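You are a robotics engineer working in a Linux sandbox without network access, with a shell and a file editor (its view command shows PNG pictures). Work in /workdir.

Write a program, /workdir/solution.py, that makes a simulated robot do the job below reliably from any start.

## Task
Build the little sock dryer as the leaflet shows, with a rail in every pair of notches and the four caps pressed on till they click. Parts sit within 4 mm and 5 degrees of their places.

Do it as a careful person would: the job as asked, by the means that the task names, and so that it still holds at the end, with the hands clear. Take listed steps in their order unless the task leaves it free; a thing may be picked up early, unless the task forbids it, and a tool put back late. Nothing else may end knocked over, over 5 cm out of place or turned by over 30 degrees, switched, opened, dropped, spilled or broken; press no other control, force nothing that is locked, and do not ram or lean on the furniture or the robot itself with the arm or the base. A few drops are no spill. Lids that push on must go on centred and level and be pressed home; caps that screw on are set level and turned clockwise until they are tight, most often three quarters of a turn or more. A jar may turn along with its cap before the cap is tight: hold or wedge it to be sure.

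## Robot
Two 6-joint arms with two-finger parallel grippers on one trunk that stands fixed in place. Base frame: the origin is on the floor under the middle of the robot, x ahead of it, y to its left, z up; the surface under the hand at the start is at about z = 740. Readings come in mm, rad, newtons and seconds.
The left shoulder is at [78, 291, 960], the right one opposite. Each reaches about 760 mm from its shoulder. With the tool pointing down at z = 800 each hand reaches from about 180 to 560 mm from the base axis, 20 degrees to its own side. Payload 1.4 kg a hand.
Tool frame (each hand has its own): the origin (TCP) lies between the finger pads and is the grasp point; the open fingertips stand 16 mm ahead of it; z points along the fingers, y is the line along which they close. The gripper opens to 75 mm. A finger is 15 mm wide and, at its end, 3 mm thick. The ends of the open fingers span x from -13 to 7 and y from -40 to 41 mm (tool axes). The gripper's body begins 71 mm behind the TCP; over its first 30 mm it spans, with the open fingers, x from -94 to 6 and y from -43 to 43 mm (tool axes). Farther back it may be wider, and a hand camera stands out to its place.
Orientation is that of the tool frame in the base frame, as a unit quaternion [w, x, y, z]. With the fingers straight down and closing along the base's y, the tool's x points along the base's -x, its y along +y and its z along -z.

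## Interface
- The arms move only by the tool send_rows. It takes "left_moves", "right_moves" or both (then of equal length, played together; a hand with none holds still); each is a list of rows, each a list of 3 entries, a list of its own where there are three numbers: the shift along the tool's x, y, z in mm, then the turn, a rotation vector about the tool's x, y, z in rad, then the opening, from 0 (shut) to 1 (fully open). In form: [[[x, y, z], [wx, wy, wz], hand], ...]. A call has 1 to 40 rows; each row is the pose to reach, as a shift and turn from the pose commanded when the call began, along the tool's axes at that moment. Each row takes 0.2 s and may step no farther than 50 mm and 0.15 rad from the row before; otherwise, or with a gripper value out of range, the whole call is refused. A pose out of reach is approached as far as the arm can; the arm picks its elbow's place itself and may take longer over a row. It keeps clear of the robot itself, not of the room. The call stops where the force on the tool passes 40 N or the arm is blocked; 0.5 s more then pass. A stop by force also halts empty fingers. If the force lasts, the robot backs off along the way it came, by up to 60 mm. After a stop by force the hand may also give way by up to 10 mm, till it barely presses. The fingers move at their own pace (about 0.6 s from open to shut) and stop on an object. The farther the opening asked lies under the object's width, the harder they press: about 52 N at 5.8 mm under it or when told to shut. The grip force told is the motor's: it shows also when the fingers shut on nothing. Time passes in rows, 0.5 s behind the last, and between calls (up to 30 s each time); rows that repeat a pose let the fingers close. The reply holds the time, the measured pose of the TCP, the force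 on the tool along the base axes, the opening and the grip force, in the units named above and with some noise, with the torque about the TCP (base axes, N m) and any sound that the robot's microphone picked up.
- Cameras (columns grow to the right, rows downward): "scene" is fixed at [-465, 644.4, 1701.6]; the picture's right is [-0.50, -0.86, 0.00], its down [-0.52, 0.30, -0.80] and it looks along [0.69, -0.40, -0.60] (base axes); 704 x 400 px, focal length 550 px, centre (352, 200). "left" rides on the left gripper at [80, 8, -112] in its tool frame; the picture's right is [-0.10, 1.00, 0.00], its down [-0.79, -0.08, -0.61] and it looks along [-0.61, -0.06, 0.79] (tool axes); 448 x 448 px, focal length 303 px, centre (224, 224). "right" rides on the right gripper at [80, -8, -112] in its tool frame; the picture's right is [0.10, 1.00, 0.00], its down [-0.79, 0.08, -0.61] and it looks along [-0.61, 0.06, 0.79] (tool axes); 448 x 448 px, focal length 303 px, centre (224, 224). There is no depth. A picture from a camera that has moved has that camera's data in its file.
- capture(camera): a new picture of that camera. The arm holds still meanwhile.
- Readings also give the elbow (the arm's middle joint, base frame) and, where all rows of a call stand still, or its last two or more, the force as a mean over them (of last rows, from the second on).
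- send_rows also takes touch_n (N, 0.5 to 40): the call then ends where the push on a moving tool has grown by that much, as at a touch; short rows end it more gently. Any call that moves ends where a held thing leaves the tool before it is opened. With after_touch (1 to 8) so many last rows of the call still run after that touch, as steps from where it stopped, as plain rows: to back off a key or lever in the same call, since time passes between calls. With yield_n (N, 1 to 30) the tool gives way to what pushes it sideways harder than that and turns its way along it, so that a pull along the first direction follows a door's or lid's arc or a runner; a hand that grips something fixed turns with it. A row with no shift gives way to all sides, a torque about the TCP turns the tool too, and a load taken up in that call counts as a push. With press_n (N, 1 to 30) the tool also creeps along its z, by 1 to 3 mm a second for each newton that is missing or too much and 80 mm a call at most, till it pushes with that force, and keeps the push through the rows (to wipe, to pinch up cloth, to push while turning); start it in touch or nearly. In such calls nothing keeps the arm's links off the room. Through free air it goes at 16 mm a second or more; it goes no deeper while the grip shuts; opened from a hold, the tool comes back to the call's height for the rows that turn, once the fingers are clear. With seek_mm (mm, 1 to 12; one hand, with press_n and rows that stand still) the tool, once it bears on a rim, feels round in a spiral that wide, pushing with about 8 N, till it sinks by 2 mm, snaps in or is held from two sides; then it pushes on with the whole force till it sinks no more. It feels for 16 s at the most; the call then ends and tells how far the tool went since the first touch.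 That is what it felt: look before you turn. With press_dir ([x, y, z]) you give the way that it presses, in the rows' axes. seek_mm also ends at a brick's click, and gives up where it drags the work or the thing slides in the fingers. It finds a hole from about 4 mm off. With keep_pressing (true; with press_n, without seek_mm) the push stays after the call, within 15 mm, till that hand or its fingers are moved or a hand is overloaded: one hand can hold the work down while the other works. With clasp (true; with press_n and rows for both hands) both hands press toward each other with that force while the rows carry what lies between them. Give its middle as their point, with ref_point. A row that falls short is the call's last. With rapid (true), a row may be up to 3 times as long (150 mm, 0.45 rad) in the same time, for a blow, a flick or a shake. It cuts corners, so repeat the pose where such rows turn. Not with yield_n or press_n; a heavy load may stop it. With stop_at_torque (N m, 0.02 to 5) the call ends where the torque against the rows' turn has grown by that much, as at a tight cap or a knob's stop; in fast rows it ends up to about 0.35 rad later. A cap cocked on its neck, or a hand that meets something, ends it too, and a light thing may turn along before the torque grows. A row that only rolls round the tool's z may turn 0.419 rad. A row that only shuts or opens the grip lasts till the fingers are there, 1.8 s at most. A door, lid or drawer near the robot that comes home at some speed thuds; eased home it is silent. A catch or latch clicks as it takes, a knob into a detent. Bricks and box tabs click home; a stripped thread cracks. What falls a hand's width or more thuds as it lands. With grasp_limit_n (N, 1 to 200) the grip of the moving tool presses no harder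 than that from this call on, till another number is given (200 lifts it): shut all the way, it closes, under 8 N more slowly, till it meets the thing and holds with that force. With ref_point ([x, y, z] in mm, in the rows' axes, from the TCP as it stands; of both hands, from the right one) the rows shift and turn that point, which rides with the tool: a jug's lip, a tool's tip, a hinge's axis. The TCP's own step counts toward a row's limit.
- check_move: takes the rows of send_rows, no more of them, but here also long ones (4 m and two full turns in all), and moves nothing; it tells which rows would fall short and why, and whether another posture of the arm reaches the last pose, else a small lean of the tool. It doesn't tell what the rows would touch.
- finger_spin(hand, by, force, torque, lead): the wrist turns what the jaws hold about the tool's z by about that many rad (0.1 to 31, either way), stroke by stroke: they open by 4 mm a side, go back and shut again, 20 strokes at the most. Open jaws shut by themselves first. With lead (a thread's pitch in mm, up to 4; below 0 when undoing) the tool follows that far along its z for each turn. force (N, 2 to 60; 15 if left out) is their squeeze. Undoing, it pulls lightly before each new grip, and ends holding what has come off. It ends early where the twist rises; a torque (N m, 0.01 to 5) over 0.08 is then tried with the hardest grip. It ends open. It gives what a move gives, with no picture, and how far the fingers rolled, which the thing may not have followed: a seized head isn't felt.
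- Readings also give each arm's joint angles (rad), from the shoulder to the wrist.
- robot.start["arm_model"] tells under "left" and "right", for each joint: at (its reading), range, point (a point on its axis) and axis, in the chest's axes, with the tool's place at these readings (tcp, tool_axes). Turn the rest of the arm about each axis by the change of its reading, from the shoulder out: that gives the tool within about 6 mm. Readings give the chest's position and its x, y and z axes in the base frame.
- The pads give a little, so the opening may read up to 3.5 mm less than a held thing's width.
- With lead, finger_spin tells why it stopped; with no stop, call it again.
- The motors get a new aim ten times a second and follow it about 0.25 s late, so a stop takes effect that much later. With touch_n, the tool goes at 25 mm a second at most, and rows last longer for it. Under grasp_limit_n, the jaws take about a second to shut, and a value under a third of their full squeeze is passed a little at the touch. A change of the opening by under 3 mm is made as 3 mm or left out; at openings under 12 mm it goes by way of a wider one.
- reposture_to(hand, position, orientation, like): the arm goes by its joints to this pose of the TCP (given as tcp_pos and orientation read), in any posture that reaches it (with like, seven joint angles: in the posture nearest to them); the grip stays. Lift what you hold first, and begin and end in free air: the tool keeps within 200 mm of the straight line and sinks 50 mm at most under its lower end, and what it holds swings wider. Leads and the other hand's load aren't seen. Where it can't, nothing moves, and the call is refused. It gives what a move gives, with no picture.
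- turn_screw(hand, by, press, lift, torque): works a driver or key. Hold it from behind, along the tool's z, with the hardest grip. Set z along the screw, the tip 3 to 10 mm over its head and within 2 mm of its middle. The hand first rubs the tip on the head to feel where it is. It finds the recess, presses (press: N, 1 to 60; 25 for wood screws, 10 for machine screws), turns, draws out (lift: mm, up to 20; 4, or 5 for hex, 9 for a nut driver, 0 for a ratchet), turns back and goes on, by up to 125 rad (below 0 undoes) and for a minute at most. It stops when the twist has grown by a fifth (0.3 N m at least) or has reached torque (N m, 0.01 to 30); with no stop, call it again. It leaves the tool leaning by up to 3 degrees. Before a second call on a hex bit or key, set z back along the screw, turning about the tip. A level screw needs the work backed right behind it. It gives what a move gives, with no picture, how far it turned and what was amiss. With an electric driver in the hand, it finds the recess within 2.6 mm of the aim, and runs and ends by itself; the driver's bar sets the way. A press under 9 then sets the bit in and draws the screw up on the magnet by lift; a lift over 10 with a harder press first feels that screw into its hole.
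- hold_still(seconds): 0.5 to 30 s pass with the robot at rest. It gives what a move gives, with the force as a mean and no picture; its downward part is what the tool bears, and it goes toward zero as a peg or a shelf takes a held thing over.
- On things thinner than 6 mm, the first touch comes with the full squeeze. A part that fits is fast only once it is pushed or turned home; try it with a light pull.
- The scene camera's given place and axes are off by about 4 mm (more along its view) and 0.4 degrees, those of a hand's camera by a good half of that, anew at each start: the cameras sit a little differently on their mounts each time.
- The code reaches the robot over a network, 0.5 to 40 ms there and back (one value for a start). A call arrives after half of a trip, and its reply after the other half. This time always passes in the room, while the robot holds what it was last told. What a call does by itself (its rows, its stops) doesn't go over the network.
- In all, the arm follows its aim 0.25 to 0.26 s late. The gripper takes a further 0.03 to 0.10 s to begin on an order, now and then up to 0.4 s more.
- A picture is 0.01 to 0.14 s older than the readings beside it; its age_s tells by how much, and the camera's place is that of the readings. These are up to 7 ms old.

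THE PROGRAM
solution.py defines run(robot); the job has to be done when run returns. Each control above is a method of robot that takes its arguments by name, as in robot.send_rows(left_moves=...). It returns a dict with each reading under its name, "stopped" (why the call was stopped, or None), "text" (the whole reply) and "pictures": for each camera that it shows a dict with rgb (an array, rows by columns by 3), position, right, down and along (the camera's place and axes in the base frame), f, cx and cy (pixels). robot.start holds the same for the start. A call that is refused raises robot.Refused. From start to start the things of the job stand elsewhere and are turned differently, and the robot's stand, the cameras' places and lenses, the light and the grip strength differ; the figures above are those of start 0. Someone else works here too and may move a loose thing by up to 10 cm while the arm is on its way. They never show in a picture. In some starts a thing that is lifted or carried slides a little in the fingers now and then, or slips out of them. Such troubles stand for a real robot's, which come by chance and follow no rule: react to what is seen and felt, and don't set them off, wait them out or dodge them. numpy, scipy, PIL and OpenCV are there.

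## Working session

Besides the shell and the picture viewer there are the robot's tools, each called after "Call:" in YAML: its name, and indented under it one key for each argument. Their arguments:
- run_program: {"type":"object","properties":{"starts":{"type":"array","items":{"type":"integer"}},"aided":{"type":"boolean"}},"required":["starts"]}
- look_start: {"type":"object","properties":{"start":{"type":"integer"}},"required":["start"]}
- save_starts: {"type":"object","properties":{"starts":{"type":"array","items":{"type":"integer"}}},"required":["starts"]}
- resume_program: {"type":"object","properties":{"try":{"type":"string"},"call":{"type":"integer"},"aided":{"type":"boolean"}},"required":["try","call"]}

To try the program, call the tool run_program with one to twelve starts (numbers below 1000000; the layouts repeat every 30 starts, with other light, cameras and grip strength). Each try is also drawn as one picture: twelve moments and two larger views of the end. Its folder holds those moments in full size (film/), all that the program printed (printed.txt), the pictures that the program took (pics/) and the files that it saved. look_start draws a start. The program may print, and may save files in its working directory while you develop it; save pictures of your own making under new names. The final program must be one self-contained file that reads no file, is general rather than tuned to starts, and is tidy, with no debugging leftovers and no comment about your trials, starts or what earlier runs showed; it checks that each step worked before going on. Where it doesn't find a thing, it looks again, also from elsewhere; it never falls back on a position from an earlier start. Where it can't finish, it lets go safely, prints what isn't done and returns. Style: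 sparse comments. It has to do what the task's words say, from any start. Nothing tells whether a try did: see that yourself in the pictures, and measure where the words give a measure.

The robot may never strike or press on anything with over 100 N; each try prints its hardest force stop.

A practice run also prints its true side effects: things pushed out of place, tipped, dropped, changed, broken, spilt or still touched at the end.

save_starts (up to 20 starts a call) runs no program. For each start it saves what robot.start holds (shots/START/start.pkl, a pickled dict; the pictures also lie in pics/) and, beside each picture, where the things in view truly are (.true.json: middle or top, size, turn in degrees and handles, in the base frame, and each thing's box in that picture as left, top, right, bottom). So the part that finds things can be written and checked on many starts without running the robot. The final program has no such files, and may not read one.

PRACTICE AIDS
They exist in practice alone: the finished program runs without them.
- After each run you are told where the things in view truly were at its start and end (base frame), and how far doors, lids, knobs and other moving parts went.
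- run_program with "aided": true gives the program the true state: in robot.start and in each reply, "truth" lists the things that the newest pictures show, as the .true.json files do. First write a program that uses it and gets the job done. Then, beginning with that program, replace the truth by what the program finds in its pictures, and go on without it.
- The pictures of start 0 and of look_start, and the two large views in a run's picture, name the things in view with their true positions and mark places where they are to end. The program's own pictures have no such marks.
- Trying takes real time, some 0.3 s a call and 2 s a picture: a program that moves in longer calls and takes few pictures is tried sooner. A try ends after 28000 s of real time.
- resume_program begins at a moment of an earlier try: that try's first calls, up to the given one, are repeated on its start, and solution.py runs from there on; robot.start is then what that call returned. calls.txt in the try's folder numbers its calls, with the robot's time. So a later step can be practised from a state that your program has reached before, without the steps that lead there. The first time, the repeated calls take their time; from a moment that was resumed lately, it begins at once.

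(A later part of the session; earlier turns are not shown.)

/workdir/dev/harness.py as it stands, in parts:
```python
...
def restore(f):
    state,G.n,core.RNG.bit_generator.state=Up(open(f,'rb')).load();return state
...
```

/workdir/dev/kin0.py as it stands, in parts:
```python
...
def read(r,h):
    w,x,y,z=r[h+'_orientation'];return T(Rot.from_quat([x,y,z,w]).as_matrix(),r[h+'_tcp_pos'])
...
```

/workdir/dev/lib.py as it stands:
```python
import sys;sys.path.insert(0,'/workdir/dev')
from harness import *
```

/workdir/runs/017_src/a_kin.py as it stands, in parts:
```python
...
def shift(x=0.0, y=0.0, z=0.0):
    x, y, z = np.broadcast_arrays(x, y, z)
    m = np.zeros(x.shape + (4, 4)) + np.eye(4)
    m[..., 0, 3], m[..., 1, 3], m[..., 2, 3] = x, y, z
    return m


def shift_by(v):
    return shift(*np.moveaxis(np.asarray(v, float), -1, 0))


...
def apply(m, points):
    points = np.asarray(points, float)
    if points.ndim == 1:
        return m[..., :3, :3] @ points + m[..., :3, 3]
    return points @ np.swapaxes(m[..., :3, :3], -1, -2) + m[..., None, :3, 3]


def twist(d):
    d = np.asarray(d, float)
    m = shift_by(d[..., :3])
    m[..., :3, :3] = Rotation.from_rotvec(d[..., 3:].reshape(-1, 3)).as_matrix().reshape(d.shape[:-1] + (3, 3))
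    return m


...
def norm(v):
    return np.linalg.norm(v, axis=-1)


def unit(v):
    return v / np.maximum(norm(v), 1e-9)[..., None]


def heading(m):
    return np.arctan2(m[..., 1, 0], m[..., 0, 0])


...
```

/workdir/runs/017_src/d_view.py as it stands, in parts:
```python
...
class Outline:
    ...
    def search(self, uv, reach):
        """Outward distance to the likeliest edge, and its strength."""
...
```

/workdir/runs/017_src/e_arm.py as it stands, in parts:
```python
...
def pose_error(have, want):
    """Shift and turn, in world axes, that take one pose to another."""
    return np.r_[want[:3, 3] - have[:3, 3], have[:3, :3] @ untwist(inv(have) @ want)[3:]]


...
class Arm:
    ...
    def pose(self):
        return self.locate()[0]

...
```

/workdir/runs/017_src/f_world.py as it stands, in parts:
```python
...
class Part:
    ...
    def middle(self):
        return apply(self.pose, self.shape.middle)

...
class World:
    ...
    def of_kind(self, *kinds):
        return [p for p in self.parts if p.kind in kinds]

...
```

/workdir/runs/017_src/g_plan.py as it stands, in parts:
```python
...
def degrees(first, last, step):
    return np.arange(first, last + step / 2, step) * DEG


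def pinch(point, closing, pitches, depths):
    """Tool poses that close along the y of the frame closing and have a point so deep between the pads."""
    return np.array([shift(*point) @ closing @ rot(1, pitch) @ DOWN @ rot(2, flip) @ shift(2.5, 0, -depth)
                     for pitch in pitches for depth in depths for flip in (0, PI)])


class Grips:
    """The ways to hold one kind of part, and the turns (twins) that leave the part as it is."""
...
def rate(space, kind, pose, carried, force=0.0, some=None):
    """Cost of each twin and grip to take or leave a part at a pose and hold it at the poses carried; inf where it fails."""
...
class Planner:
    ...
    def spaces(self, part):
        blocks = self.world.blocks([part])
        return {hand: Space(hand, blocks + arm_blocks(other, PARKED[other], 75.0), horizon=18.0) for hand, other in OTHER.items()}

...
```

```bash
cd /workdir; X="see |travel" W=140 dev/lg 017 5 560 617; echo; X="see |travel" W=140 dev/lg 017 7 556 586
```

```text
[561] doubt 6.30 misfit [ 0.8 -0.9 26.5 -0. 0. 0.1]
[562] watch expects 1.54 of 17
[563] doubt 1.04 misfit [ 0.8 -0.9 25.3 -0. -0. 0.4]
[564] watch expects 0.88 of 16
[565] doubt 0.77 misfit [ 0. -0.6 25.1 -0. 0.1 0.1]
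[566] settle 0.73 [ 0.5 -0.2 16.2 -0. 0. 0. ]
[567] push to 4.2 F 0 [ 0.5 -0.2 1.3 -0. 0.2 -0. ] f [7.3 2.1 0.8]
[568] push to 0.3 F 8 [-1.4 -1.2 -1.8 -0. 0. -0.2] f [5. 1.9 8.5]
[569] STOPPED stopped in row 7 (right hand): the arm was blocked; the commanded pose is now the measured one
[569] REPLY stopped in row 7 (right hand) the arm was blocked; the commanded pose is now the measured one
[574] examine 2.16 [-0.4 0. 1.4 -0. -0.2 0.9] [1.4]
[575] examine 0.96 [-0.2 0.6 1.4 -0. -0.3 0.6] [1.4]
[577] watch expects 0.62 of 16
[578] examine 0.54 [-0.1 0.3 1.4 0. -0.3 0.9] [1.4]
[578] TROUBLE the cap is not home
[578] MOVE left ca0 cost 42.4 w 17 tilt 89>90 at [-1.8 6.8 8.5] to [625.1 35.1 989.6]
[586] take at [-0.2 0.3 -2. 0. 0.7 -0.1]
[587] gap 16.4 16.8
[588] push to 0.3 F 8 [ 1.2 -0.6 -1.8 -0. -0.2 0.1] f [ 0.7 -0.3 10.4]
[589] push to -2.8 F 11 [ 0.8 -0.5 -2.1 -0. -0.1 -0. ] f [ 1.7 -0.1 10.4]
[590] REPLY heard snap
[590] push to -3.1 F 14 [-0.2 -0.2 -5.4 -0. -0.7 0.2] f [ 0.3 0.3 13.5]
[593] CHECKPOINT cap clock 1386 real 2130 cpu 302
[593] MOVE right ca3 cost 11.6 w 17 tilt 1>90 at [ -0. -10. 8.5] to [613.6 -22. 989.6]
[598] take at [-0.2 -1.4 1. 0.1 0. -0.1]
[599] gap 16.2 16.8
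[605] doubt 1.14 misfit [ 0.8 -1.2 27.3 -0. -0. 0.5]
[607] watch expects 0.78 of 17
[608] doubt 0.53 misfit [ 0.9 -1.5 27. -0. -0. 0.5]
[609] settle 0.77 [ 0.3 0.5 15.9 -0. 0.2 0.2]
[610] push to 3.9 F 0 [-0.4 -0.1 5.3 0. -0.2 -0.1] f [ 0.9 -0.9 1.8]
[611] push to 1.0 F 0 [-0.5 -0. 4.1 -0. -0.3 -0. ] f [0.2 0. 1.7]
[612] push to 1.0 F 2 [-0.3 0. 1. -0. 0.1 -0.1] f [-2.1 -0.7 3.5]
[613] push to -0.0 F 8 [-0.6 0.1 -1.3 -0. 0.3 -0.2] f [-4.5 -1.4 9. ]
[614] push to -2.3 F 11 [ 0.1 0.3 -2.3 -0. 0.1 -0. ] f [ 1.2 -0.3 11.3]
[615] push to -3.3 F 14 [-0.1 -0. -3.8 0. -0.3 -0.1] f [-1.2 -0.4 13.6]
[616] STOPPED stopped in row 10 (right hand): the arm was blocked; the commanded pose is now the measured one
[616] REPLY heard snap
[616] REPLY stopped in row 10 (right hand) the arm was blocked; the commanded pose is now the measured one

[556] doubt 0.65 misfit [ 1.7 0.2 26.9 -0. 0.7 -0.2]
[560] settle 0.58 [ 0.3 -0.2 14.6 -0. 0.4 -0.3]
[561] push to 2.6 F 0 [ 1. 0.5 3.8 0. -0.2 -0.1] f [ 6.1 -2.9 2. ]
[562] push to 1.0 F 0 [ 1.1 0.6 3.6 0. -0.6 0.2] f [ 6.9 -4.2 2.8]
[563] push to 1.0 F 2 [ 1.9 0.8 3.2 0. -0.4 0.3] f [-4.2 2.9 0. ]
[564] push to 1.0 F 8 [ 0.8 0.3 1.6 0. -0.2 0.1] f [ 2.1 -0.3 10.3]
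[565] push to 0.6 F 11 [ 2.1 0.6 -0.8 0. -0.5 0.2] f [ 1.7 -1.9 12.9]
[566] STOPPED stopped in row 7 (left hand): the arm was blocked; the commanded pose is now the measured one
[566] REPLY stopped in row 7 (left hand) the arm was blocked; the commanded pose is now the measured one
[571] examine 2.48 [ 0.7 0.3 1.5 -0. 0.8 -0.3] [1.5]
[572] examine 1.33 [ 0.6 -0.2 1.5 -0. 0.4 -0.3] [1.5]
[574] watch expects 0.80 of 16
[575] examine 0.61 [ 0.3 0.1 1.5 -0. 0.7 -0.5] [1.5]
[575] TROUBLE the cap is not home
[575] MOVE left ca1 cost 37.4 w 17 tilt 90>90 at [-7.1 7.1 10.5] to [570.8 26.5 989.6]
[582] take at [-1. 0.9 0.3 0. -0.2 -0.3]
[583] gap 16.4 16.8
[584] push to -0.1 F 8 [ 0.1 0.9 -1.1 0. 0.7 -0.4] f [ 0.3 -1.1 7.7]
[585] REPLY heard snap
[585] push to -2.1 F 11 [ 1. 1.5 -3.1 0. -0.4 0.5] f [-0.3 -0.5 12.4]
```

```bash
cd /workdir; cat > /tmp/b.py <<'E'
exec(open('/workdir/dev/lib.py').read())
def T(r,h):
    m=shift_by(r[h+'_tcp_pos']);m[:3,:3]=Rotation.from_quat(np.roll(r[h+'_orientation'],-1)).as_matrix();return m
rows=[]
for d in sorted(glob.glob('/workdir/runs/01[57]_start*')):
    cmd={};last=None
    f=open(d+'/rec.pkl','rb')
    while 1:
        try: n,k,a,r=pickle.load(f)
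        except Exception: break
        if k=='start': cmd={h:T(r,h) for h in HANDS}
        if k=='reposture_to':
            m=shift_by(a['position']);m[:3,:3]=Rotation.from_quat(np.roll(a['orientation'],-1)).as_matrix();cmd[a['hand']]=m
        if k=='send_rows':
            h='left' if 'left_moves' in a else 'right';mv=a[h+'_moves'];st=r['stopped']
            i=int(re.search(r'row (\d+)',st).group(1))-1 if st else len(mv)-1
            c=cmd[h]@twist(np.r_[mv[i][0],mv[i][1]]);meas=T(last if st else r,h)
            e=pose_error(meas,c);dq=ik(h,c)-ik(h,meas)
            if norm(e[:3])>38 or st: rows.append((norm(e[:3]),norm(e[3:]),dq,d[-11:],n,(st or '')[:0]+('B%d/%d'%(i+1,len(mv)) if st and 'blocked' in st else 'F' if st else ''),r.get('heard')))
            cmd[h]=c
            if st: cmd={x:T(r,x) for x in HANDS}
        if 'left_tcp_pos' in r: last=r
rows=[r for r in rows if r[0]<200]
for r in sorted(rows,key=lambda r:r[0])[-46:]: print('%.0f %.3f'%r[:2],(r[2]*1000).round(),*r[3:])
E
python3 /tmp/b.py | sed 's/  */ /g'
```

```text
93 0.284 [ -0. 94. 20. 169. 1. 8.] /015_start9 221 None
94 0.291 [ -3. 76. 58. 152. -26. 23.] 015_start10 305 None
94 0.296 [ -0. 99. 50. 142. -3. -7.] /017_start5 614 None
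94 0.285 [ -1. 93. 24. 168. 6. -0.] /015_start9 201 None
94 0.283 [ -1. 89. 31. 163. -1. -0.] /015_start9 199 None
95 0.312 [ -0. 92. 78. 141. -32. 1.] /015_start2 701 None
95 0.285 [ 2. 89. 32. 164. 5. -1.] /015_start9 203 None
95 0.317 [ -1. 74. 59. 182. -39. 2.] /017_start7 565 None
95 0.294 [ 1. 90. 22. 182. 10. 3.] /015_start9 129 None
95 0.333 [ -0. 96. 61. 171. -5. 4.] /017_start5 590 snap
95 0.293 [ -1. 95. 60. 133. -52. -2.] 017_start12 495 None
96 0.273 [ -6. 73. 62. 138. -22. 8.] /015_start6 99 None
96 0.283 [ -2. 80. 54. 148. -1. 14.] /015_start9 223 None
96 0.287 [ 0. 86. 39. 161. 6. 4.] /015_start9 131 None
97 0.312 [ 0. 104. -4. 209. 8. 25.] /015_start9 241 B6/6 None
97 0.294 [ 2. 69. 56. 169. 5. 2.] /015_start9 130 None
97 0.335 [ 3. 95. 69. 171. 5. 3.] 017_start28 597 snap
98 0.289 [ 19. 86. 42. 158. 25. -2.] /015_start6 272 None
99 0.345 [ 6. 90. 78. 176. 14. -0.] /017_start9 594 snap
99 0.376 [ 4. 100. 75. 181. -100. -8.] /015_start4 2418 snap
99 0.315 [-12. 78. 61. 171. -30. 28.] 015_start10 328 None
99 0.312 [ -2. 80. 61. 168. -5. 25.] 015_start10 304 None
100 0.314 [ -6. 74. 36. 204. 11. -0.] /015_start7 146 B6/6 None
100 0.345 [ -0. 80. 65. 190. -79. -1.] 017_start12 496 None
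100 0.285 [ 1. 74. 66. 141. -3. 13.] /015_start7 157 B6/6 None
101 0.343 [ 1. 95. 70. 177. -1. -2.] /015_start2 624 snap
101 0.316 [ -9. 83. 59. 170. -27. 22.] 015_start10 306 None
101 0.347 [ -1. 102. 62. 183. -3. 9.] 017_start25 494 None
101 0.327 [ -3. 98. 73. 157. 0. -5.] /015_start6 957 None
102 0.306 [ -0. 71. 56. 177. 15. -17.] 017_start12 550 B5/5 None
102 0.359 [ -1. 85. 71. 208. 84. -16.] 017_start17 651 None
103 0.346 [ 1. 105. 61. 180. 2. -3.] /015_start2 654 None
104 0.361 [ 0. 99. 74. 185. -53. 1.] /015_start2 702 snap
105 0.339 [ 1. 101. 61. 183. 4. 7.] /017_start5 615 None
107 0.373 [ -4. 96. 71. 207. 3. -6.] 017_start25 495 snap
107 0.357 [ 0. 106. 65. 186. 5. 1.] /017_start7 632 snap
107 0.370 [ 2. 105. 59. 207. -9. -3.] /015_start2 655 snap
108 0.366 [ -4. 102. 73. 192. 1. 0.] /015_start6 958 snap
109 0.314 [ 2. 110. 55. 150. -17. 14.] /015_start2 605 B7/7 None
110 0.382 [ 0. 92. 51. 235. -60. 1.] /017_start7 566 B7/7 None
111 0.409 [ 1. 93. 86. 230. 111. -17.] /015_start6 1033 snap
116 0.334 [ -1. 118. 32. 174. -35. -13.] /017_start5 569 B7/7 None
118 0.335 [ 1. 93. 64. 178. 4. 4.] /015_start9 153 B6/6 None
119 0.371 [ 0. 103. 30. 235. 8. -11.] /015_start2 681 B7/7 None
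129 0.423 [ 0. 154. 41. 214. -97. -6.] 017_start12 497 B10/10 snap
141 0.461 [ 1. 146. 79. 221. -5. -17.] /017_start5 616 B10/10 snap
```

```bash
cd /workdir; X="see |travel|guess" W=150 dev/lg 017 8 240 300 | head -40; ls runs/017_start8 | grep -E "^(ck|o02[5-9])" | tr '\n' ' '
```

```text
[243] examine 1.08 [-1.5 0.1 -0.7 -0.1 -0. -0.2] [-0.7 -0.7]
[244] examine 0.69 [-0.3 0.2 -0.2 -0. -0. 0. ] [-0.2 -0.2]
[244] CHECKPOINT wide clock 615 real 1026 cpu 140
[244] MOVE right wi0 RELAY cost 25.8 w 26 tilt 31>32 at [77.5 8.9 30.4] to [318.7 -33.6 751.4]
[254] take at [-9.9 2.4 -8.3 -0.5 3.1 -0.3]
[255] gap 0.0 26.2
[257] TROUBLE the wide was not gripped
[264] MOVE right wi0 RELAY cost 38.5 w 10 tilt 19>18 at [-104.2 10.6 28.2] to [338.7 -17.2 751.4]
[273] take at [-0.9 -0.3 -1.4 -0.7 0.1 -0.1]
[274] gap 0.0 9.6
[276] TROUBLE the wide was not gripped
[284] TROUBLE no way was found to bring the wide to its place
[284] TROUBLE no way was found to bring the wide to its place
[284] TROUBLE no way was found to bring the wide to its place
[284] TROUBLE no way was found to bring the wide to its place
[284] TROUBLE no way was found to bring the wide to its place
[284] TROUBLE no way was found to bring the wide to its place
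[284] TROUBLE no way was found to bring the wide to its place
[284] TROUBLE no way was found to bring the wide to its place
[284] TROUBLE no way was found to bring the wide to its place
[284] TROUBLE no way was found to bring the wide to its place
[284] END trouble the wide could not be put in its place
ck0041.pkl ck0066.pkl ck0089.pkl ck0111.pkl ck0199.pkl ck0244.pkl o0260.jpg o0262.jpg o0264.jpg o0267.jpg o0279.jpg o0281.jpg o0284.jpg 
```

```bash
cd /workdir; cat dev/ov.py | head -20; python3 dev/ov.py 017 8 4 0.45 240-284; X="travel" W=150 dev/lg 017 8 245 284 | grep -v TROUBLE | head -50
```

```text
# ov.py RUN START cols scale n n n  [CROP env]
import sys,glob,os;sys.path.insert(0,'/workdir/dev')
from mont import mont
d='/workdir/runs/%03d_start%s'%(int(sys.argv[1]),sys.argv[2]);fs=[]
for n in sys.argv[5:]:
    a,b=(map(int,n.split('-')) if '-' in n else (int(n),int(n)));fs+=[f for f in sorted(glob.glob(d+'/o*.jpg')) if a<=int(os.path.basename(f)[1:5])<=b]
mont(fs,'/workdir/v/m.png',int(sys.argv[3]),float(sys.argv[4]),tuple(map(int,os.environ['CROP'].split(','))) if 'CROP' in os.environ else None)
[247] see r bo0:0.91/280 wi0:0.71/663
[254] take at [-9.9 2.4 -8.3 -0.5 3.1 -0.3]
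[255] gap 0.0 26.2
[260] see r bo0:0.90/580 na0:0.93/393 na1:0.82/365
[262] see r bo0:0.96/421 na0:0.84/249 na1:0.89/215
[264] see r ba0:0.69/45 bo0:0.93/615 na0:0.98/304 na1:0.97/262
[264] guess wide 0.24/411 [ 630.9 -342.9 753.5] [ 0. 1. -0.] yaw -86
[264] guess wide 0.73/1245 [ 635.1 -349.3 753.8] [-0. 1. -0.] yaw -80
[264] guess wide 0.63/1041 [ 634.5 -349.9 753.9] [0. 0.3 0.9] yaw 100
[264] guess wide 0.74/1251 [ 635.1 -349.3 753.8] [-0. 1. -0.] yaw -80
[264] guess wide 0.42/672 [ 633.2 -350. 755.5] [ 0. -0.2 -1. ] yaw 100
[264] see r bo0:0.91/580 wi0:0.73/489 na0:0.93/389 na1:0.82/365
[264] see r bo0:0.99/413 wi0:0.77/629 na0:0.84/249 na1:0.89/215
[264] see r ba0:0.68/53 bo0:0.95/605 wi0:0.72/568 na0:0.98/305 na1:0.97/262
[264] MOVE right wi0 RELAY cost 38.5 w 10 tilt 19>18 at [-104.2 10.6 28.2] to [338.7 -17.2 751.4]
[267] see r bo0:0.98/264 wi0:0.76/557 na1:0.94/54
[273] take at [-0.9 -0.3 -1.4 -0.7 0.1 -0.1]
[274] gap 0.0 9.6
[279] see r bo0:0.93/543 na0:1.00/205 na1:0.86/267
[281] see r bo0:0.99/395 na0:0.82/199 na1:0.79/163
[284] see r bo0:0.96/451
[284] guess wide 0.69/1278 [ 638.5 -352.1 752.2] [0. 1. 0.] yaw -81
[284] guess wide 0.69/1274 [ 638.5 -352.1 752.2] [0. 1. 0.] yaw -81
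[284] guess wide 0.63/1179 [ 639.2 -351.9 751. ] [-0. -0.3 0.9] yaw -80
[284] guess wide 0.69/1265 [ 638.4 -352.1 752.3] [0. 1. 0.] yaw -81
[284] guess wide 0.42/720 [ 633.8 -353.7 756.7] [ 0. -0.1 -1. ] yaw 99
[284] see r bo0:0.93/543 wi0:0.72/527 na0:1.00/205 na1:0.87/267
[284] see r bo0:0.99/392 wi0:0.67/630 na0:0.82/199 na1:0.79/163
[284] see r bo0:0.97/451 wi0:0.67/690
[284] END trouble the wide could not be put in its place
```

View /workdir/v/m.png

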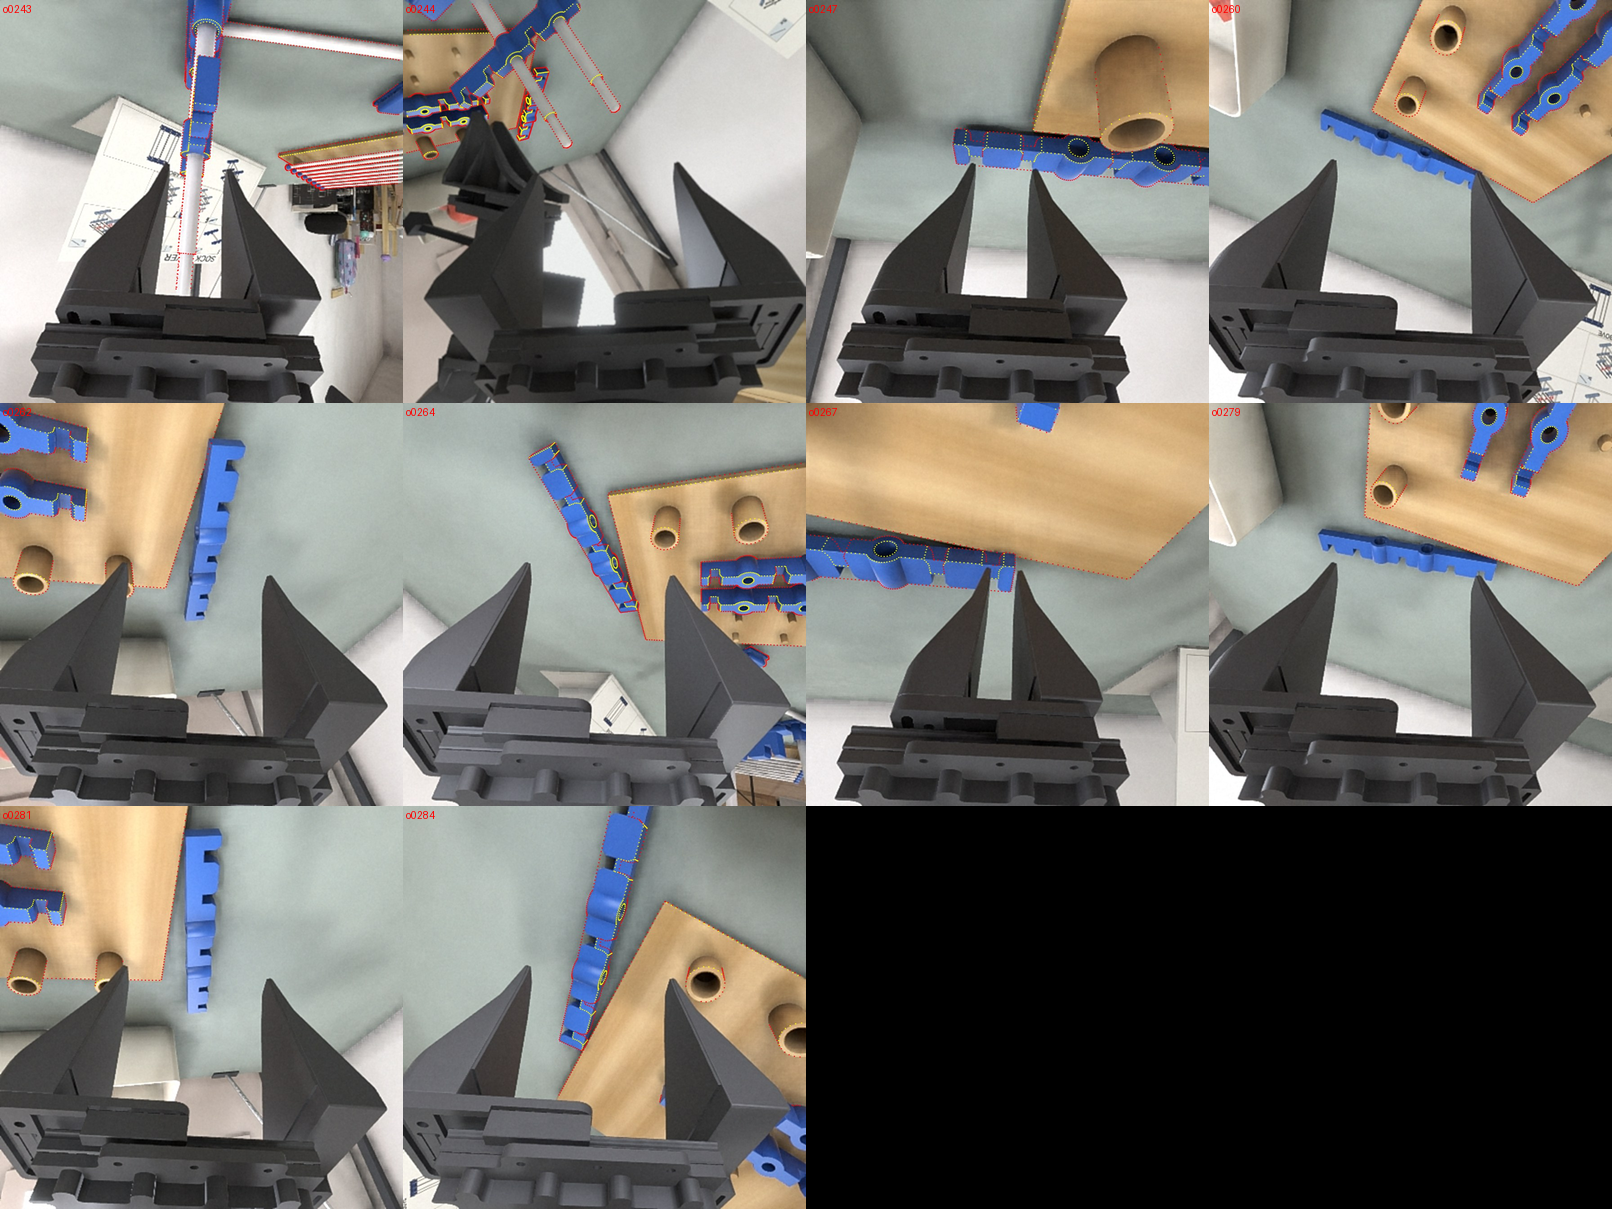

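```bash
cd /workdir; CROP=0,200,896,480 python3 dev/ov.py 017 8 1 1.3 247 267; sed -n 117,134p src/c_shapes.py; grep -h -A22 "start 8" runs/017*/printed.txt 2>/dev/null | head -5; ls runs/017_start8 | grep -v -E "^(o0|s0|ck)"
```

```text
def arm_shape(kind):
    half, notches, top = ARM_HALF[kind], list(NOTCHES[kind]), ARM_HEIGHT
    solids, rims = [box(-half, half, -5.9, 5.9, 0, NOTCH_FLOOR, BLUE)], []
    blocks = [block(-half, half, -6, 6, 0, NOTCH_FLOOR, 1)]
    for a, b in zip([None] + notches, notches + [None]):
        outline = [(-half, top), (-half, NOTCH_FLOOR)] if a is None else [(a + 6.8, top), (a + 4.42, 21.5), (a + 4.42, NOTCH_FLOOR)]
        outline += [(half, NOTCH_FLOOR), (half, top)] if b is None else [(b - 4.42, NOTCH_FLOOR), (b - 4.42, 21.5), (b - 6.8, top)]
        solids.append(Solid([[(x, y, z) for x, z in outline] for y in (-5.9, 5.9)], BLUE))
        blocks.append(block(outline[1][0], outline[-2][0], -6, 6, 0, top, 1))
    balls = [beads((6 - half, 0, z), (half - 6, 0, z), 6, int(half / 5)) for z in (6, 20)]
    for x in (-SOCKET_Y, SOCKET_Y):
        solids.append(lathe([(11.35, 0), (11.35, top)], BLUE, (x, 0)))
        rims.append((6.6 if kind == "wide" else 5.1, top, (x, 0), 1))
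        blocks.append(stud(x, 0, 11.5, 0, top))
        balls.append([(x, 0, 13, 12)])
    return Shape(solids, rims, blocks, np.vstack(balls), 2.5)


calls.txt
film
film.png
log.txt
pics
printed.txt
rec.pkl
solution.py
```

View /workdir/v/m.png

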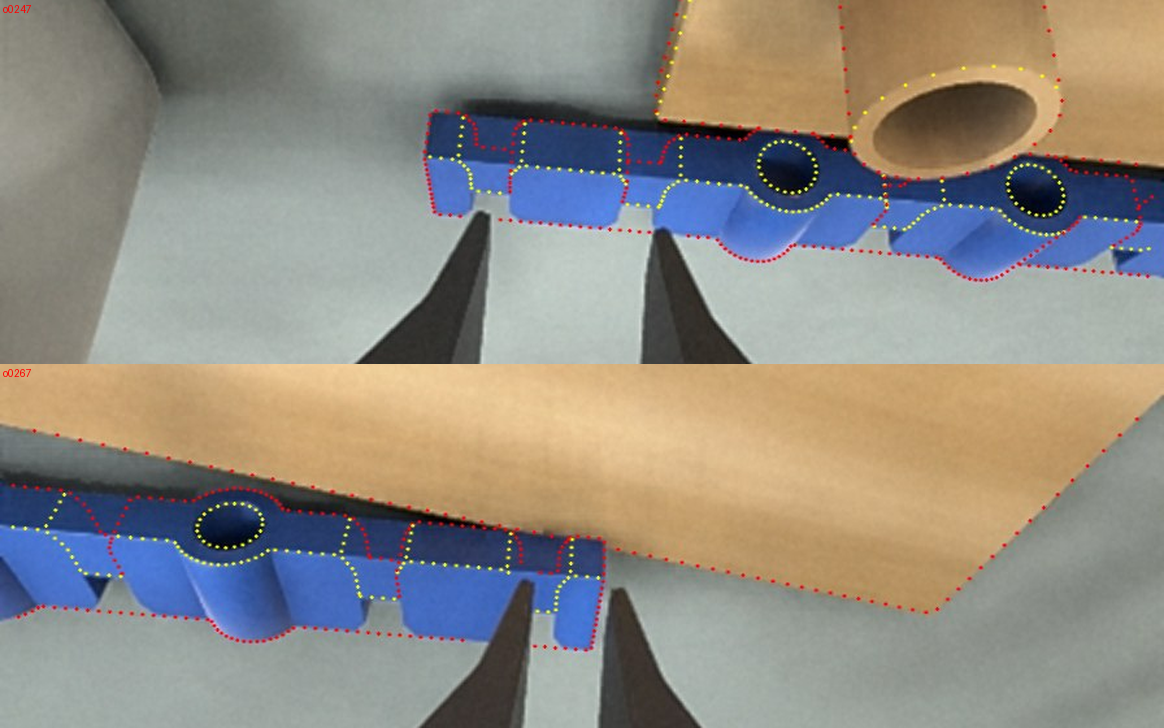

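```bash
cd /workdir; cat > /tmp/c.py <<'E'
exec(open('/workdir/dev/lib.py').read())
seen=set()
for d in sorted(glob.glob('/workdir/runs/01[457]_start*'))[::-1]:
    n=int(d.split('start')[1])%30;cks=sorted(glob.glob(d+'/ck*.pkl'))
    if n in seen or not cks: continue
    try: B=restore(cks[0]);W=B.world
    except Exception as e: print(d,'x');continue
    seen.add(n);b=W.board.pose
    print(n,'board',b[:2,3].round(),round(heading(b)/DEG),'edge',W.front_edge,' | '.join('%d %d %s'%(*p.middle[:2],'U' if abs(p.pose[2,2])>.8 else 'L%d'%(np.arctan2(p.pose[1,2],p.pose[0,2])/DEG)) for p in W.of_kind('cap') if p.known))
E
python3 /tmp/c.py
```

```text
9 board [ 445. -274.] -1 edge 218.0 269 -268 U | 301 -265 U | 312 -121 U | 275 -90 U
8 board [ 445. -369.] -1 edge 213.0 335 -332 U | 332 -255 U | 254 -217 U | 261 -99 L-56
7 board [ 444. -326.] -1 edge 223.0 258 -256 U | 304 -244 U | 338 -285 U | 264 -213 U
5 board [ 547. -366.] 0 edge 313.0 326 -213 U | 366 -388 U | 368 -319 U | 347 -99 L131
3 board [ 391. -268.] 0 edge 193.0 458 -275 U | 215 -233 U | 251 -275 U | 212 -173 U
28 board [ 410. -269.] 0 edge 193.0 280 -173 U | 234 -51 U
25 board [ 448. -369.] 0 edge 218.0 276 -368 U | 223 -267 L15 | 348 -273 U | 283 -134 U
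17 board [ 451. -220.] 0 edge 223.0 292 -128 U | 264 -38 L115 | 273 -176 U | 262 -77 U
12 board [ 497. -312.] 1 edge 258.0 354 -308 U | 346 -167 U | 303 -215 U | 379 -212 U
10 board [ 531. -382.] -2 edge 308.0 395 -196 U | 430 -272 U | 353 -321 U | 355 -185 U
6 board [ 487. -327.] 0 edge 263.0 326 -316 U | 373 -404 U | 339 -109 U | 317 -269 U
4 board [ 403. -274.] 0 edge 178.0 216 -273 U | 247 -353 L69 | 449 -359 U | 222 -119 U
2 board [ 543. -374.] 0 edge 313.0 391 -363 U | 433 -280 U | 372 -141 U | 405 -137 L93
15 board [ 517. -416.] 5 edge 263.0 379 -410 U | 329 -276 U | 326 -240 U | 365 -258 U
0 board [ 491. -219.] 0 edge 263.0 311 -231 U | 490 -302 L129 | 372 -178 U | 302 -92 U
```

```bash
cd /workdir; X="travel|see " W=170 dev/lg 017 3 450 480 | grep -E "cap" | head -20
```

```text
[450] CHECKPOINT cap clock 1028 real 1622 cpu 205
[457] guess cap 0.96/229 [ 458.6 -274.1 758. ] [ 0.1 -0. -1. ] yaw 93
[457] guess cap 0.97/233 [ 458.6 -274. 757.8] [ 0. 0. -1.] yaw 93
[457] guess cap 0.99/252 [ 458.6 -274.1 760.4] [-0. -0. 1.] yaw 171
[457] guess cap 0.20/34 [ 458.5 -276.4 752.2] [-1. -0. 0.1] yaw 58
[457] guess cap 0.95/232 [ 458.8 -274. 757.8] [ 0.1 -0. -1. ] yaw 15
[457] cap ways [116.9 78.2 45.6 42.6 58.9 59.2 63.5 55.1 52.6 57.8 63.1 97. 57.3]
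[457] cap 1.0 0.39 1.0
[464] guess cap 0.64/168 [ 211.8 -232.6 745.5] [-0.1 0.2 -1. ] yaw 132
[464] guess cap 0.61/161 [ 211.4 -233.3 745. ] [-0.2 0.1 -1. ] yaw 131
[464] guess cap 0.68/180 [ 212.7 -232.5 749.6] [ 0.3 -0.1 1. ] yaw -137
[464] guess cap 0.47/134 [ 211.4 -231.1 749.1] [-1. -0. -0.] yaw 72
[464] guess cap 0.64/170 [ 213.1 -233. 747.4] [ 0.2 -0. -1. ] yaw -156
[464] cap ways [ 75.8 27.3 107.1 104.4 56. 104.7 104.2 103.3 51.5 39.5 104.7 69.7 26.3]
[464] cap 0.9 0.02 -0.0
[468] cap ways [ 91.7 26.2 117.6 118.7 58.9 108.1 107.7 107.9 53.6 62.5 117.5 88.3 88.8]
[468] cap again 0.91 0.11 0.02
[474] guess cap 0.96/260 [ 250. -275.1 757.8] [ 0. 0. -1.] yaw 164
[474] guess cap 0.98/265 [ 250. -275.1 757.8] [ 0. 0. -1.] yaw 164
[474] guess cap 0.98/264 [ 250. -275.2 760.4] [ 0. -0. 1.] yaw 172
```

```bash
cd /workdir; cat > /tmp/d.py <<'E'
exec(open('/workdir/dev/lib.py').read())
B=restore('/workdir/runs/017_start3/ck0620.pkl');W=B.world;P=B.planner;p=W.of_kind('cap')[1];sp=P.spaces(p)
print(W.board.pose[:3,3])
def n(pose): return sum(np.isfinite(rate(sp[h],'cap',pose,[shift(z=30)@pose])).sum() for h in HANDS)
for x,y in ((205,-233),(213,-233),(213,-300),(213,-150),(220,-200)):
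    for r in (0,2): print(x,y,'rest',r,n(shift(x,y,TABLE)@RESTS['cap'][r]),end='; ')
    print([int(n(shift(x,y,TABLE)@rot(2,a*DEG)@RESTS['cap'][1])) for a in range(0,360,15)])
E
time python3 /tmp/d.py
```

```text
[ 389.9 -268.6  740. ]
205 -233 rest 0 24; 205 -233 rest 2 14; [0, 2, 2, 2, 6, 3, 2, 3, 1, 0, 0, 0, 0, 3, 2, 2, 3, 3, 2, 3, 1, 0, 0, 0]
213 -233 rest 0 2; 213 -233 rest 2 0; [0, 0, 0, 0, 0, 0, 0, 0, 0, 0, 0, 0, 0, 0, 0, 0, 0, 0, 0, 0, 0, 0, 0, 0]
213 -300 rest 0 4; 213 -300 rest 2 0; [0, 0, 0, 0, 0, 0, 0, 0, 0, 0, 0, 0, 0, 0, 0, 0, 0, 0, 0, 0, 0, 0, 0, 0]
213 -150 rest 0 12; 213 -150 rest 2 5; [0, 0, 0, 0, 0, 0, 0, 0, 0, 0, 0, 0, 2, 0, 0, 0, 0, 0, 0, 0, 0, 0, 0, 0]
220 -200 rest 0 0; 220 -200 rest 2 0; [0, 0, 0, 0, 0, 0, 0, 0, 0, 0, 0, 0, 0, 0, 0, 0, 0, 0, 0, 0, 0, 0, 0, 0]
real	0m24.430s
user	0m24.106s
sys	0m0.317s
```

```bash
cd /workdir; cat > /tmp/d.py <<'E'
exec(open('/workdir/dev/lib.py').read())
B=restore('/workdir/runs/017_start3/ck0620.pkl');W=B.world;P=B.planner;p=W.of_kind('cap')[1];sp=P.spaces(p)
level, rolls = np.eye(4), degrees(0, 345, 15)
cap = [(pinch((0, 0, z), level, degrees(0, 180, 10), (depth,)), 2 * CAP_RADIUS, (16, 7), cost)
           for z, depth, cost in ((11, 7, 0), (11, 10, 0.5), (13, 10, 1.5), (8, 10, 1.5), (10, 12.5, 2.5),(15,12.5,6),(4,12.5,6))]
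GRIPS['cap']=Grips('cap',rot(2,rolls),cap);print(len(GRIPS['cap'].tools))
def n(pose): return sum(np.isfinite(rate(sp[h],'cap',pose,[shift(z=30)@pose])).sum() for h in HANDS)
rg=np.random.default_rng(0)
def m(pose):
    if n(pose): return '+'
    c=apply(pose,(0,0,9.5))
    for k in range(12):
        a=(12+1.5*k)*DEG;v=shift_by(c+(0,0,1))@twist(np.r_[0,0,0,a*unit(rg.normal(size=3))])@shift_by(-c)@pose
        if n(v): return '%d'%(a/DEG)
    return 'X'
for x,y in ((213,-233),(213,-300),(220,-200)):
    for r in (0,2): print(x,y,'rest',r,m(shift(x,y,TABLE)@RESTS['cap'][r]),end='; ')
    print(*[m(shift(x,y,TABLE)@rot(2,a*DEG)@RESTS['cap'][1]) for a in range(0,180,20)],flush=True)
E
time python3 /tmp/d.py
```

```text
532
213 -233 rest 0 +; 213 -233 rest 2 +; 12 + 13 12 21 14 X X X
213 -300 rest 0 +; 213 -300 rest 2 +; 27 12 21 + 13 X 19 X 19
220 -200 rest 0 +; 220 -200 rest 2 +; 22 14 24 X X X X X X
real	1m50.088s
user	1m49.441s
sys	0m0.560s
```

```bash
cd /workdir; cat > /tmp/d2.py <<'E'
exec(open('/tmp/d.py').read().split('rg=')[0])
rg=np.random.default_rng(0)
def m(pose):
    if n(pose): return '+'
    c=apply(pose,(0,0,9.5))
    for k,s in enumerate(np.linspace(.3,1,30)):
        v=shift_by(c+s*np.r_[5*unit(rg.normal(size=2)),2])@twist(np.r_[0,0,0,s*25*DEG*unit(rg.normal(size=3))])@shift_by(-c)@pose
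        if n(v): return '%d'%k
    return 'X'
for x,y in ((213,-233),(213,-300),(220,-200)):
    print(x,y,*[m(shift(x,y,TABLE)@rot(2,a*DEG)@RESTS['cap'][1]) for a in range(0,180,20)],flush=True)
E
time python3 /tmp/d2.py
```

```text
532
213 -233 3 + 0 1 6 1 9 X 29
213 -300 X 1 15 + 0 1 9 X 0
220 -200 1 2 14 28 X X X X 18
real	2m14.388s
user	2m13.684s
sys	0m0.653s
```

```bash
cd /workdir; grep -E "STUCK|heard thud|NOTE the" runs/017_start*/log.txt | sed 's/runs.017_start//; s/.log.txt:/ /' | cut -c1-60 | awk '{printf "%s; ", $0}'; echo
```

```text
17 [258] STUCK 100.0; 28 [266] STUCK 100.0; 28 [278] STUCK 100.0; 28 [288] STUCK 100.0; 28 [296] STUCK 100.0; 28 [297] NOTE the wide does not go in; 3 [433] STUCK 36.0; 5 [244] STUCK 100.0; 5 [253] STUCK 100.0; 7 [193] STUCK 100.0; 7 [203] STUCK 100.0; 7 [214] STUCK 100.0; 7 [223] STUCK 100.0; 7 [224] NOTE the wide does not go in; 7 [248] STUCK 100.0; 7 [259] STUCK 100.0; 7 [267] STUCK 100.0; 7 [281] STUCK 100.0; 7 [282] NOTE the wide does not go in; 8 [121] REPLY heard thud; 9 [275] STUCK 100.0; 9 [467] STUCK 36.0; 
```

```bash
cd /workdir; X="see |travel|watch" W=120 dev/lg 017 7 176 204; echo; X="see |travel|watch|doubt" W=120 dev/lg 017 7 222 232;  echo; X="see |travel|watch|doubt" W=120 dev/lg 017 28 256 268
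```

```text
[179] doubt 0.95 misfit [ -1.7 -1.4 148.9 -1.1 -0. 0.3]
[181] doubt 0.54 misfit [ -2.4 -1. 148.1 -0.8 0.4 0.2]
[182] settle 0.76 [ 0.1 0.4 139. -0.1 0.2 0.3]
[183] push to 127.5 F 0 [ -1.2 -2.4 123.2 -0.4 0.8 -0.1] f [6. 2.1 1.3]
[184] doubt 0.59 misfit [ -1.3 -1.9 123.8 -0.5 0.8 -0.2]
[186] doubt 0.41 misfit [ -1.3 -1.7 123.3 -0.4 1. -0.5]
[189] settle 0.65 [ -0.3 0.5 105. 0.1 0.3 -0.2]
[190] push to 93.0 F 0 [ 7.5 -0.9 100.5 0.6 -1.8 -0.6] f [0.6 0.4 3.1]
[191] push to 91.5 F 0 [ 6.5 -0.9 100.6 0.5 -1.8 -0.7] f [1.1 0.6 2.4]
[192] push to 95.6 F 2 [ 3.5 -2.6 99.9 0. -0.4 -0.6] f [-4.5 -2.5 0.8]
[193] push to 94.9 F 3 [ 3.1 0.5 100.2 0.4 -0.8 -0.3] f [3.7 2.1 4.7]
[193] STUCK 100.0
[195] doubt 1.31 misfit [ 3.1 -1. 117.2 -0.4 -1.4 -1. ]
[196] doubt 0.51 misfit [ 1.5 -0.4 115.5 -0.1 -0.7 -1.2]
[199] settle 0.64 [ -0.1 -0.4 103.8 -0.2 0. -0.4]
[200] push to 91.8 F 0 [ 6.6 -2. 101.8 0.2 -1.6 -0.8] f [ 0.7 -0.2 3.6]
[201] push to 91.5 F 0 [ 6.3 -2.3 101.6 0.2 -1.6 -0.8] f [0. 0.7 4.7]
[202] push to 96.6 F 2 [ 4.2 -1.9 100.8 0. -0.4 -0.4] f [-5.1 -2.5 -0.1]
[203] push to 95.8 F 3 [ 3.7 -1.1 101.2 0.1 -0.8 -0.6] f [3.8 2.2 4.9]
[203] STUCK 100.0

[222] push to 96.0 F 2 [ 1.5 -0.9 100.7 0. -0.4 -0.3] f [-4.9 -1.3 0.9]
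[223] push to 95.7 F 3 [ 2.7 -1.9 99.8 -0. -0.7 -0.5] f [-0.3 -0.7 7.5]
[223] STUCK 100.0
[224] NOTE the wide does not go in
[224] TROUBLE the wide does not go in

[256] settle 0.36 [ -0.3 0.1 140.5 0.1 0.2 0.1]
[257] push to 128.5 F 0 [ 1. 0.2 128.9 -0.1 -0.1 -0.1] f [ 1. -3. 1.5]
[261] settle 0.40 [ -0.2 0.3 105.2 -0. 0. 0.1]
[262] push to 93.2 F 0 [-1.4 3.8 99.1 0.2 0.2 1.3] f [ 0.1 -3.1 7. ]
[263] push to 91.5 F 0 [-2.8 2.2 95.7 0.1 0.5 0.9] f [-0.6 -1.7 4.7]
[264] push to 91.5 F 0 [-3.2 2.1 95.2 0.1 0.6 0.8] f [-0.7 -1.7 5.6]
[265] push to 91.5 F 2 [-2.9 1.6 94.7 0.1 0.6 0.6] f [-1.1 0. 6.1]
[266] push to 91.5 F 3 [-2.8 1.2 93.3 0.1 0.6 0.5] f [ 0.4 -0.4 6.5]
[266] STUCK 100.0
```

```bash
cd /workdir; for s in 12 17 9; do echo "== $s"; W=125 dev/lg 017 $s | awk '{n=substr($1,2)+0} n>600' | grep -v -E "ca[0-9]|snap" | sed 's/  */ /g'; done; X="see |travel|watch" W=130 dev/lg 017 12 618 660
```

```text
== 12
[602] MOVE left ra1 cost 1.5 w 8 tilt 28>24 at [-4.7 0. 4.5] to [447.2 107.5 980.2]
[620] MOVE left ra0 cost 1.4 w 8 tilt 28>24 at [-4.7 0. 4.5] to [399.3 71. 980.3]
[644] TROUBLE the rail is not home
[644] MOVE right ra0 cost 3.2 w 8 tilt 76>32 at [-1.2 -3.2 5.5] to [399.4 71.1 980.4]
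[682] NOTE audit [4, 4, 4, 4, 4, 3, 4, 2] [0.5 0.8 0.5 0.7 0.7 1.5 1.9 4.3]
[684] CHECKPOINT END clock 1560 real 2302 cpu 283
== 17
[651] REPLY right hand out of reach, approached as far as the arm can row 7 (row 7: the arm would meet the robot's body; shor
[660] TROUBLE the cap is not home
[673] MOVE left ra6 cost 1.4 w 8 tilt 28>24 at [ 4.7 -0. 4.5] to [440.9 221.6 980.1]
[709] MOVE left ra7 cost 1.4 w 8 tilt 28>24 at [ 4.7 -0. 4.5] to [412.2 169. 980.3]
[737] TROUBLE the rail is not home
[737] MOVE right ra7 cost 3.5 w 8 tilt 45>46 at [-1.2 4.5 4.5] to [412.5 169.3 980.3]
[741] TROUBLE the rail is not where it was
[749] MOVE left ra7 cost 6.3 w 8 tilt 24>24 at [-35.3 0. 4.5] to [412.2 169.1 980.3]
[767] TROUBLE the rail is not home
[767] MOVE left ra7 cost 7.9 w 8 tilt 21>28 at [-75.3 1.2 4.3] to [412.3 169.3 980.3]
[787] MOVE left ra5 cost 1.4 w 8 tilt 28>24 at [ 4.7 -0. 4.5] to [384.1 116.4 980.4]
[807] TROUBLE the rail is not home
[807] MOVE right ra5 cost 3.2 w 8 tilt 30>32 at [-1.2 3.2 5.5] to [383.9 116.2 980.4]
[811] TROUBLE the rail is not where it was
[819] MOVE left ra5 cost 5.3 w 8 tilt 26>39 at [-34.5 0.9 3.3] to [383.8 116.3 980.4]
[827] TROUBLE the rail was not gripped
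[834] MOVE right ra5 cost 9.1 w 8 tilt 35>32 at [38.8 3.2 5.5] to [383.8 116.4 980.4]
[861] NOTE audit [4, 4, 4, 4, 4, 4, 4, 4] [1.4 0.5 0.7 1.3 0.9 0.5 0.6 0.6]
[863] CHECKPOINT END clock 2060 real 2952 cpu 393
== 9
[647] MOVE left ra0 cost 1.4 w 8 tilt 28>24 at [ 4.7 -0. 4.5] to [445.9 174.6 980.2]
[652] TROUBLE the rail is not where it was
[659] MOVE left ra2 cost 1.4 w 8 tilt 28>24 at [ 4.7 -0. 4.5] to [445.6 174.3 980.2]
[686] MOVE left ra3 cost 1.4 w 8 tilt 28>24 at [ 4.7 -0. 4.5] to [390.3 68.3 980.3]
[705] MOVE left ra0 cost 4.1 w 8 tilt 25>24 at [-35.3 0. 4.5] to [418.6 121.3 980.3]
[737] NOTE audit [4, 4, 4, 4, 3, 4, 4, 3] [1.3 0.8 0.8 1.8 1.1 0.9 1.5 1. ]
[738] CHECKPOINT END clock 1774 real 2590 cpu 331
[619] examine 3.04 [-0. -0.7 -4.1 0.2 -1.9 0. ] [-8.5 0.3]
[620] examine 0.65 [ 0.6 -0.4 0.7 -0.1 0.1 0. ] [0.9 0.5]
[620] CHECKPOINT rail clock 1410 real 2122 cpu 259
[620] MOVE left ra0 cost 1.4 w 8 tilt 28>24 at [-4.7 0. 4.5] to [399.3 71. 980.3]
[626] take at [ 1.4 0.8 -0.6 0.8 -0.5 0.3]
[627] gap 6.7 8
[631] doubt 2.11 misfit [ 0.2 0.7 28.6 -0.2 0.1 -0. ]
[633] doubt 0.62 misfit [ 1.2 0.6 27.9 -0.1 0. -0. ]
[634] settle 0.42 [-0.2 -0.3 17.3 -0. -0.2 -0. ]
[635] push to 5.3 F 0 [-0.3 1.2 3.4 0.2 0.1 0. ] f [ 2.3 -1. 1.6]
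[636] push to -1.5 F 0 [ 0.3 1.4 -0.7 0.2 -0. 0. ] f [ 2.6 -1.2 4.9]
[640] examine 2.70 [ 0.4 1.3 10.2 -0.4 4.1 -0. ] [19.5 1. ]
[641] examine 2.70 [ 0.4 1.3 10.2 -0.4 4.1 -0. ] [19.4 1. ]
[644] examine 0.96 [ 2.4 1.2 9.6 -0.5 4.2 -0. ] [19.1 0.1]
[644] TROUBLE the rail is not home
[644] MOVE right ra0 cost 3.2 w 8 tilt 76>32 at [-1.2 -3.2 5.5] to [399.4 71.1 980.4]
[649] take at [ 0.3 0.2 1.4 0. -0.2 0.1]
[650] gap 6.7 8
[654] doubt 3.02 misfit [ 0.8 0.3 29.2 -0.1 -0.4 -0. ]
[656] doubt 0.83 misfit [-2.6 1.1 28.1 -0.5 -0.9 -0. ]
[658] doubt 0.78 misfit [-2.7 1.1 28. -0.5 -0.9 -0. ]
```

```bash
cd /workdir; python3 dev/ov.py 017 12 4 0.45 631-644 676-682; X="travel|watch" W=150 dev/lg 017 12 660 684
```

```text
[661] settle 0.87 [-0.6 0. 16.3 0.2 -0.3 0. ]
[662] push to 4.3 F 0 [-1. 0. 5.2 0.1 0.1 0. ] f [0.4 0.7 1.7]
[663] push to -1.5 F 0 [-0.4 0.3 0.5 0. -0.1 0. ] f [-0.5 0.1 1.8]
[667] see r ba0:0.91/590 bo0:0.75/127 tr0:0.91/166 up1:1.00/43 up3:0.94/58 wi0:0.87/184 na0:1.00/48 ra0:0.50/406 ra1:0.77/272 ra2:0.74/238 ra3:1.00/43
[667] examine 5.43 [ 0. -0. -0. -0. 0. 0.] [-0. -0.]
[668] see l ba0:0.85/568 bo0:0.81/222 tr0:0.95/167 up0:0.99/50 up1:0.84/73 up2:0.89/45 up3:0.97/89 wi0:0.93/186 wi1:0.95/226 na0:0.91/173 na1:0.97/219
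[668] examine 5.43 [-0. -0. -0. 0. 0. 0.] [-0. -0.]
[672] see r ba0:0.86/639 bo0:1.00/51 tr0:0.67/202 up0:0.83/95 up1:0.87/70 up2:0.70/109 up3:0.91/108 wi0:0.94/246 wi1:0.85/182 na0:0.95/183 na1:0.76/17
[672] examine 2.60 [ 0.1 -0.5 1.3 -0.1 0.1 0. ] [1.5 1.2]
[674] see l ba0:0.80/905 bo0:0.89/420 up0:1.00/64 up1:0.89/89 up2:0.97/61 up3:0.82/106 wi0:0.94/249 wi1:0.92/359 na0:0.94/222 na1:0.93/314 ra0:0.84/36
[674] examine 0.60 [-0. 0.1 0.9 -0.3 -0. 0. ] [0.9 0.9]
[676] see l ba0:0.85/760 bo0:0.84/282 up0:1.00/81 up1:0.82/119 up2:0.98/94 up3:0.89/143 wi0:0.89/277 wi1:0.93/361 na0:0.97/172 na1:0.95/452 ra0:0.90/4
[678] see l ba0:0.92/762 bo0:0.83/72 tr0:0.75/268 up0:0.88/111 up1:0.94/116 up2:0.94/180 up3:0.99/162 wi0:0.95/355 wi1:0.95/432 na0:0.92/358 na1:1.00/
[680] see l ba0:0.90/886 bo0:0.88/139 tr0:0.80/85 up0:0.98/66 up1:0.99/116 up2:0.97/78 up3:0.94/131 wi0:0.92/366 wi1:0.92/396 na0:0.96/384 na1:0.96/24
[682] see l ba0:0.88/1044 bo0:0.87/240 tr0:0.98/84 up0:1.00/65 up1:0.90/84 up2:0.99/104 up3:0.89/111 wi0:0.90/307 wi1:0.94/401 na0:0.90/209 na1:0.97/2
[682] NOTE audit [4, 4, 4, 4, 4, 3, 4, 2] [0.5 0.8 0.5 0.7 0.7 1.5 1.9 4.3]
[684] CHECKPOINT END clock 1560 real 2302 cpu 283
```

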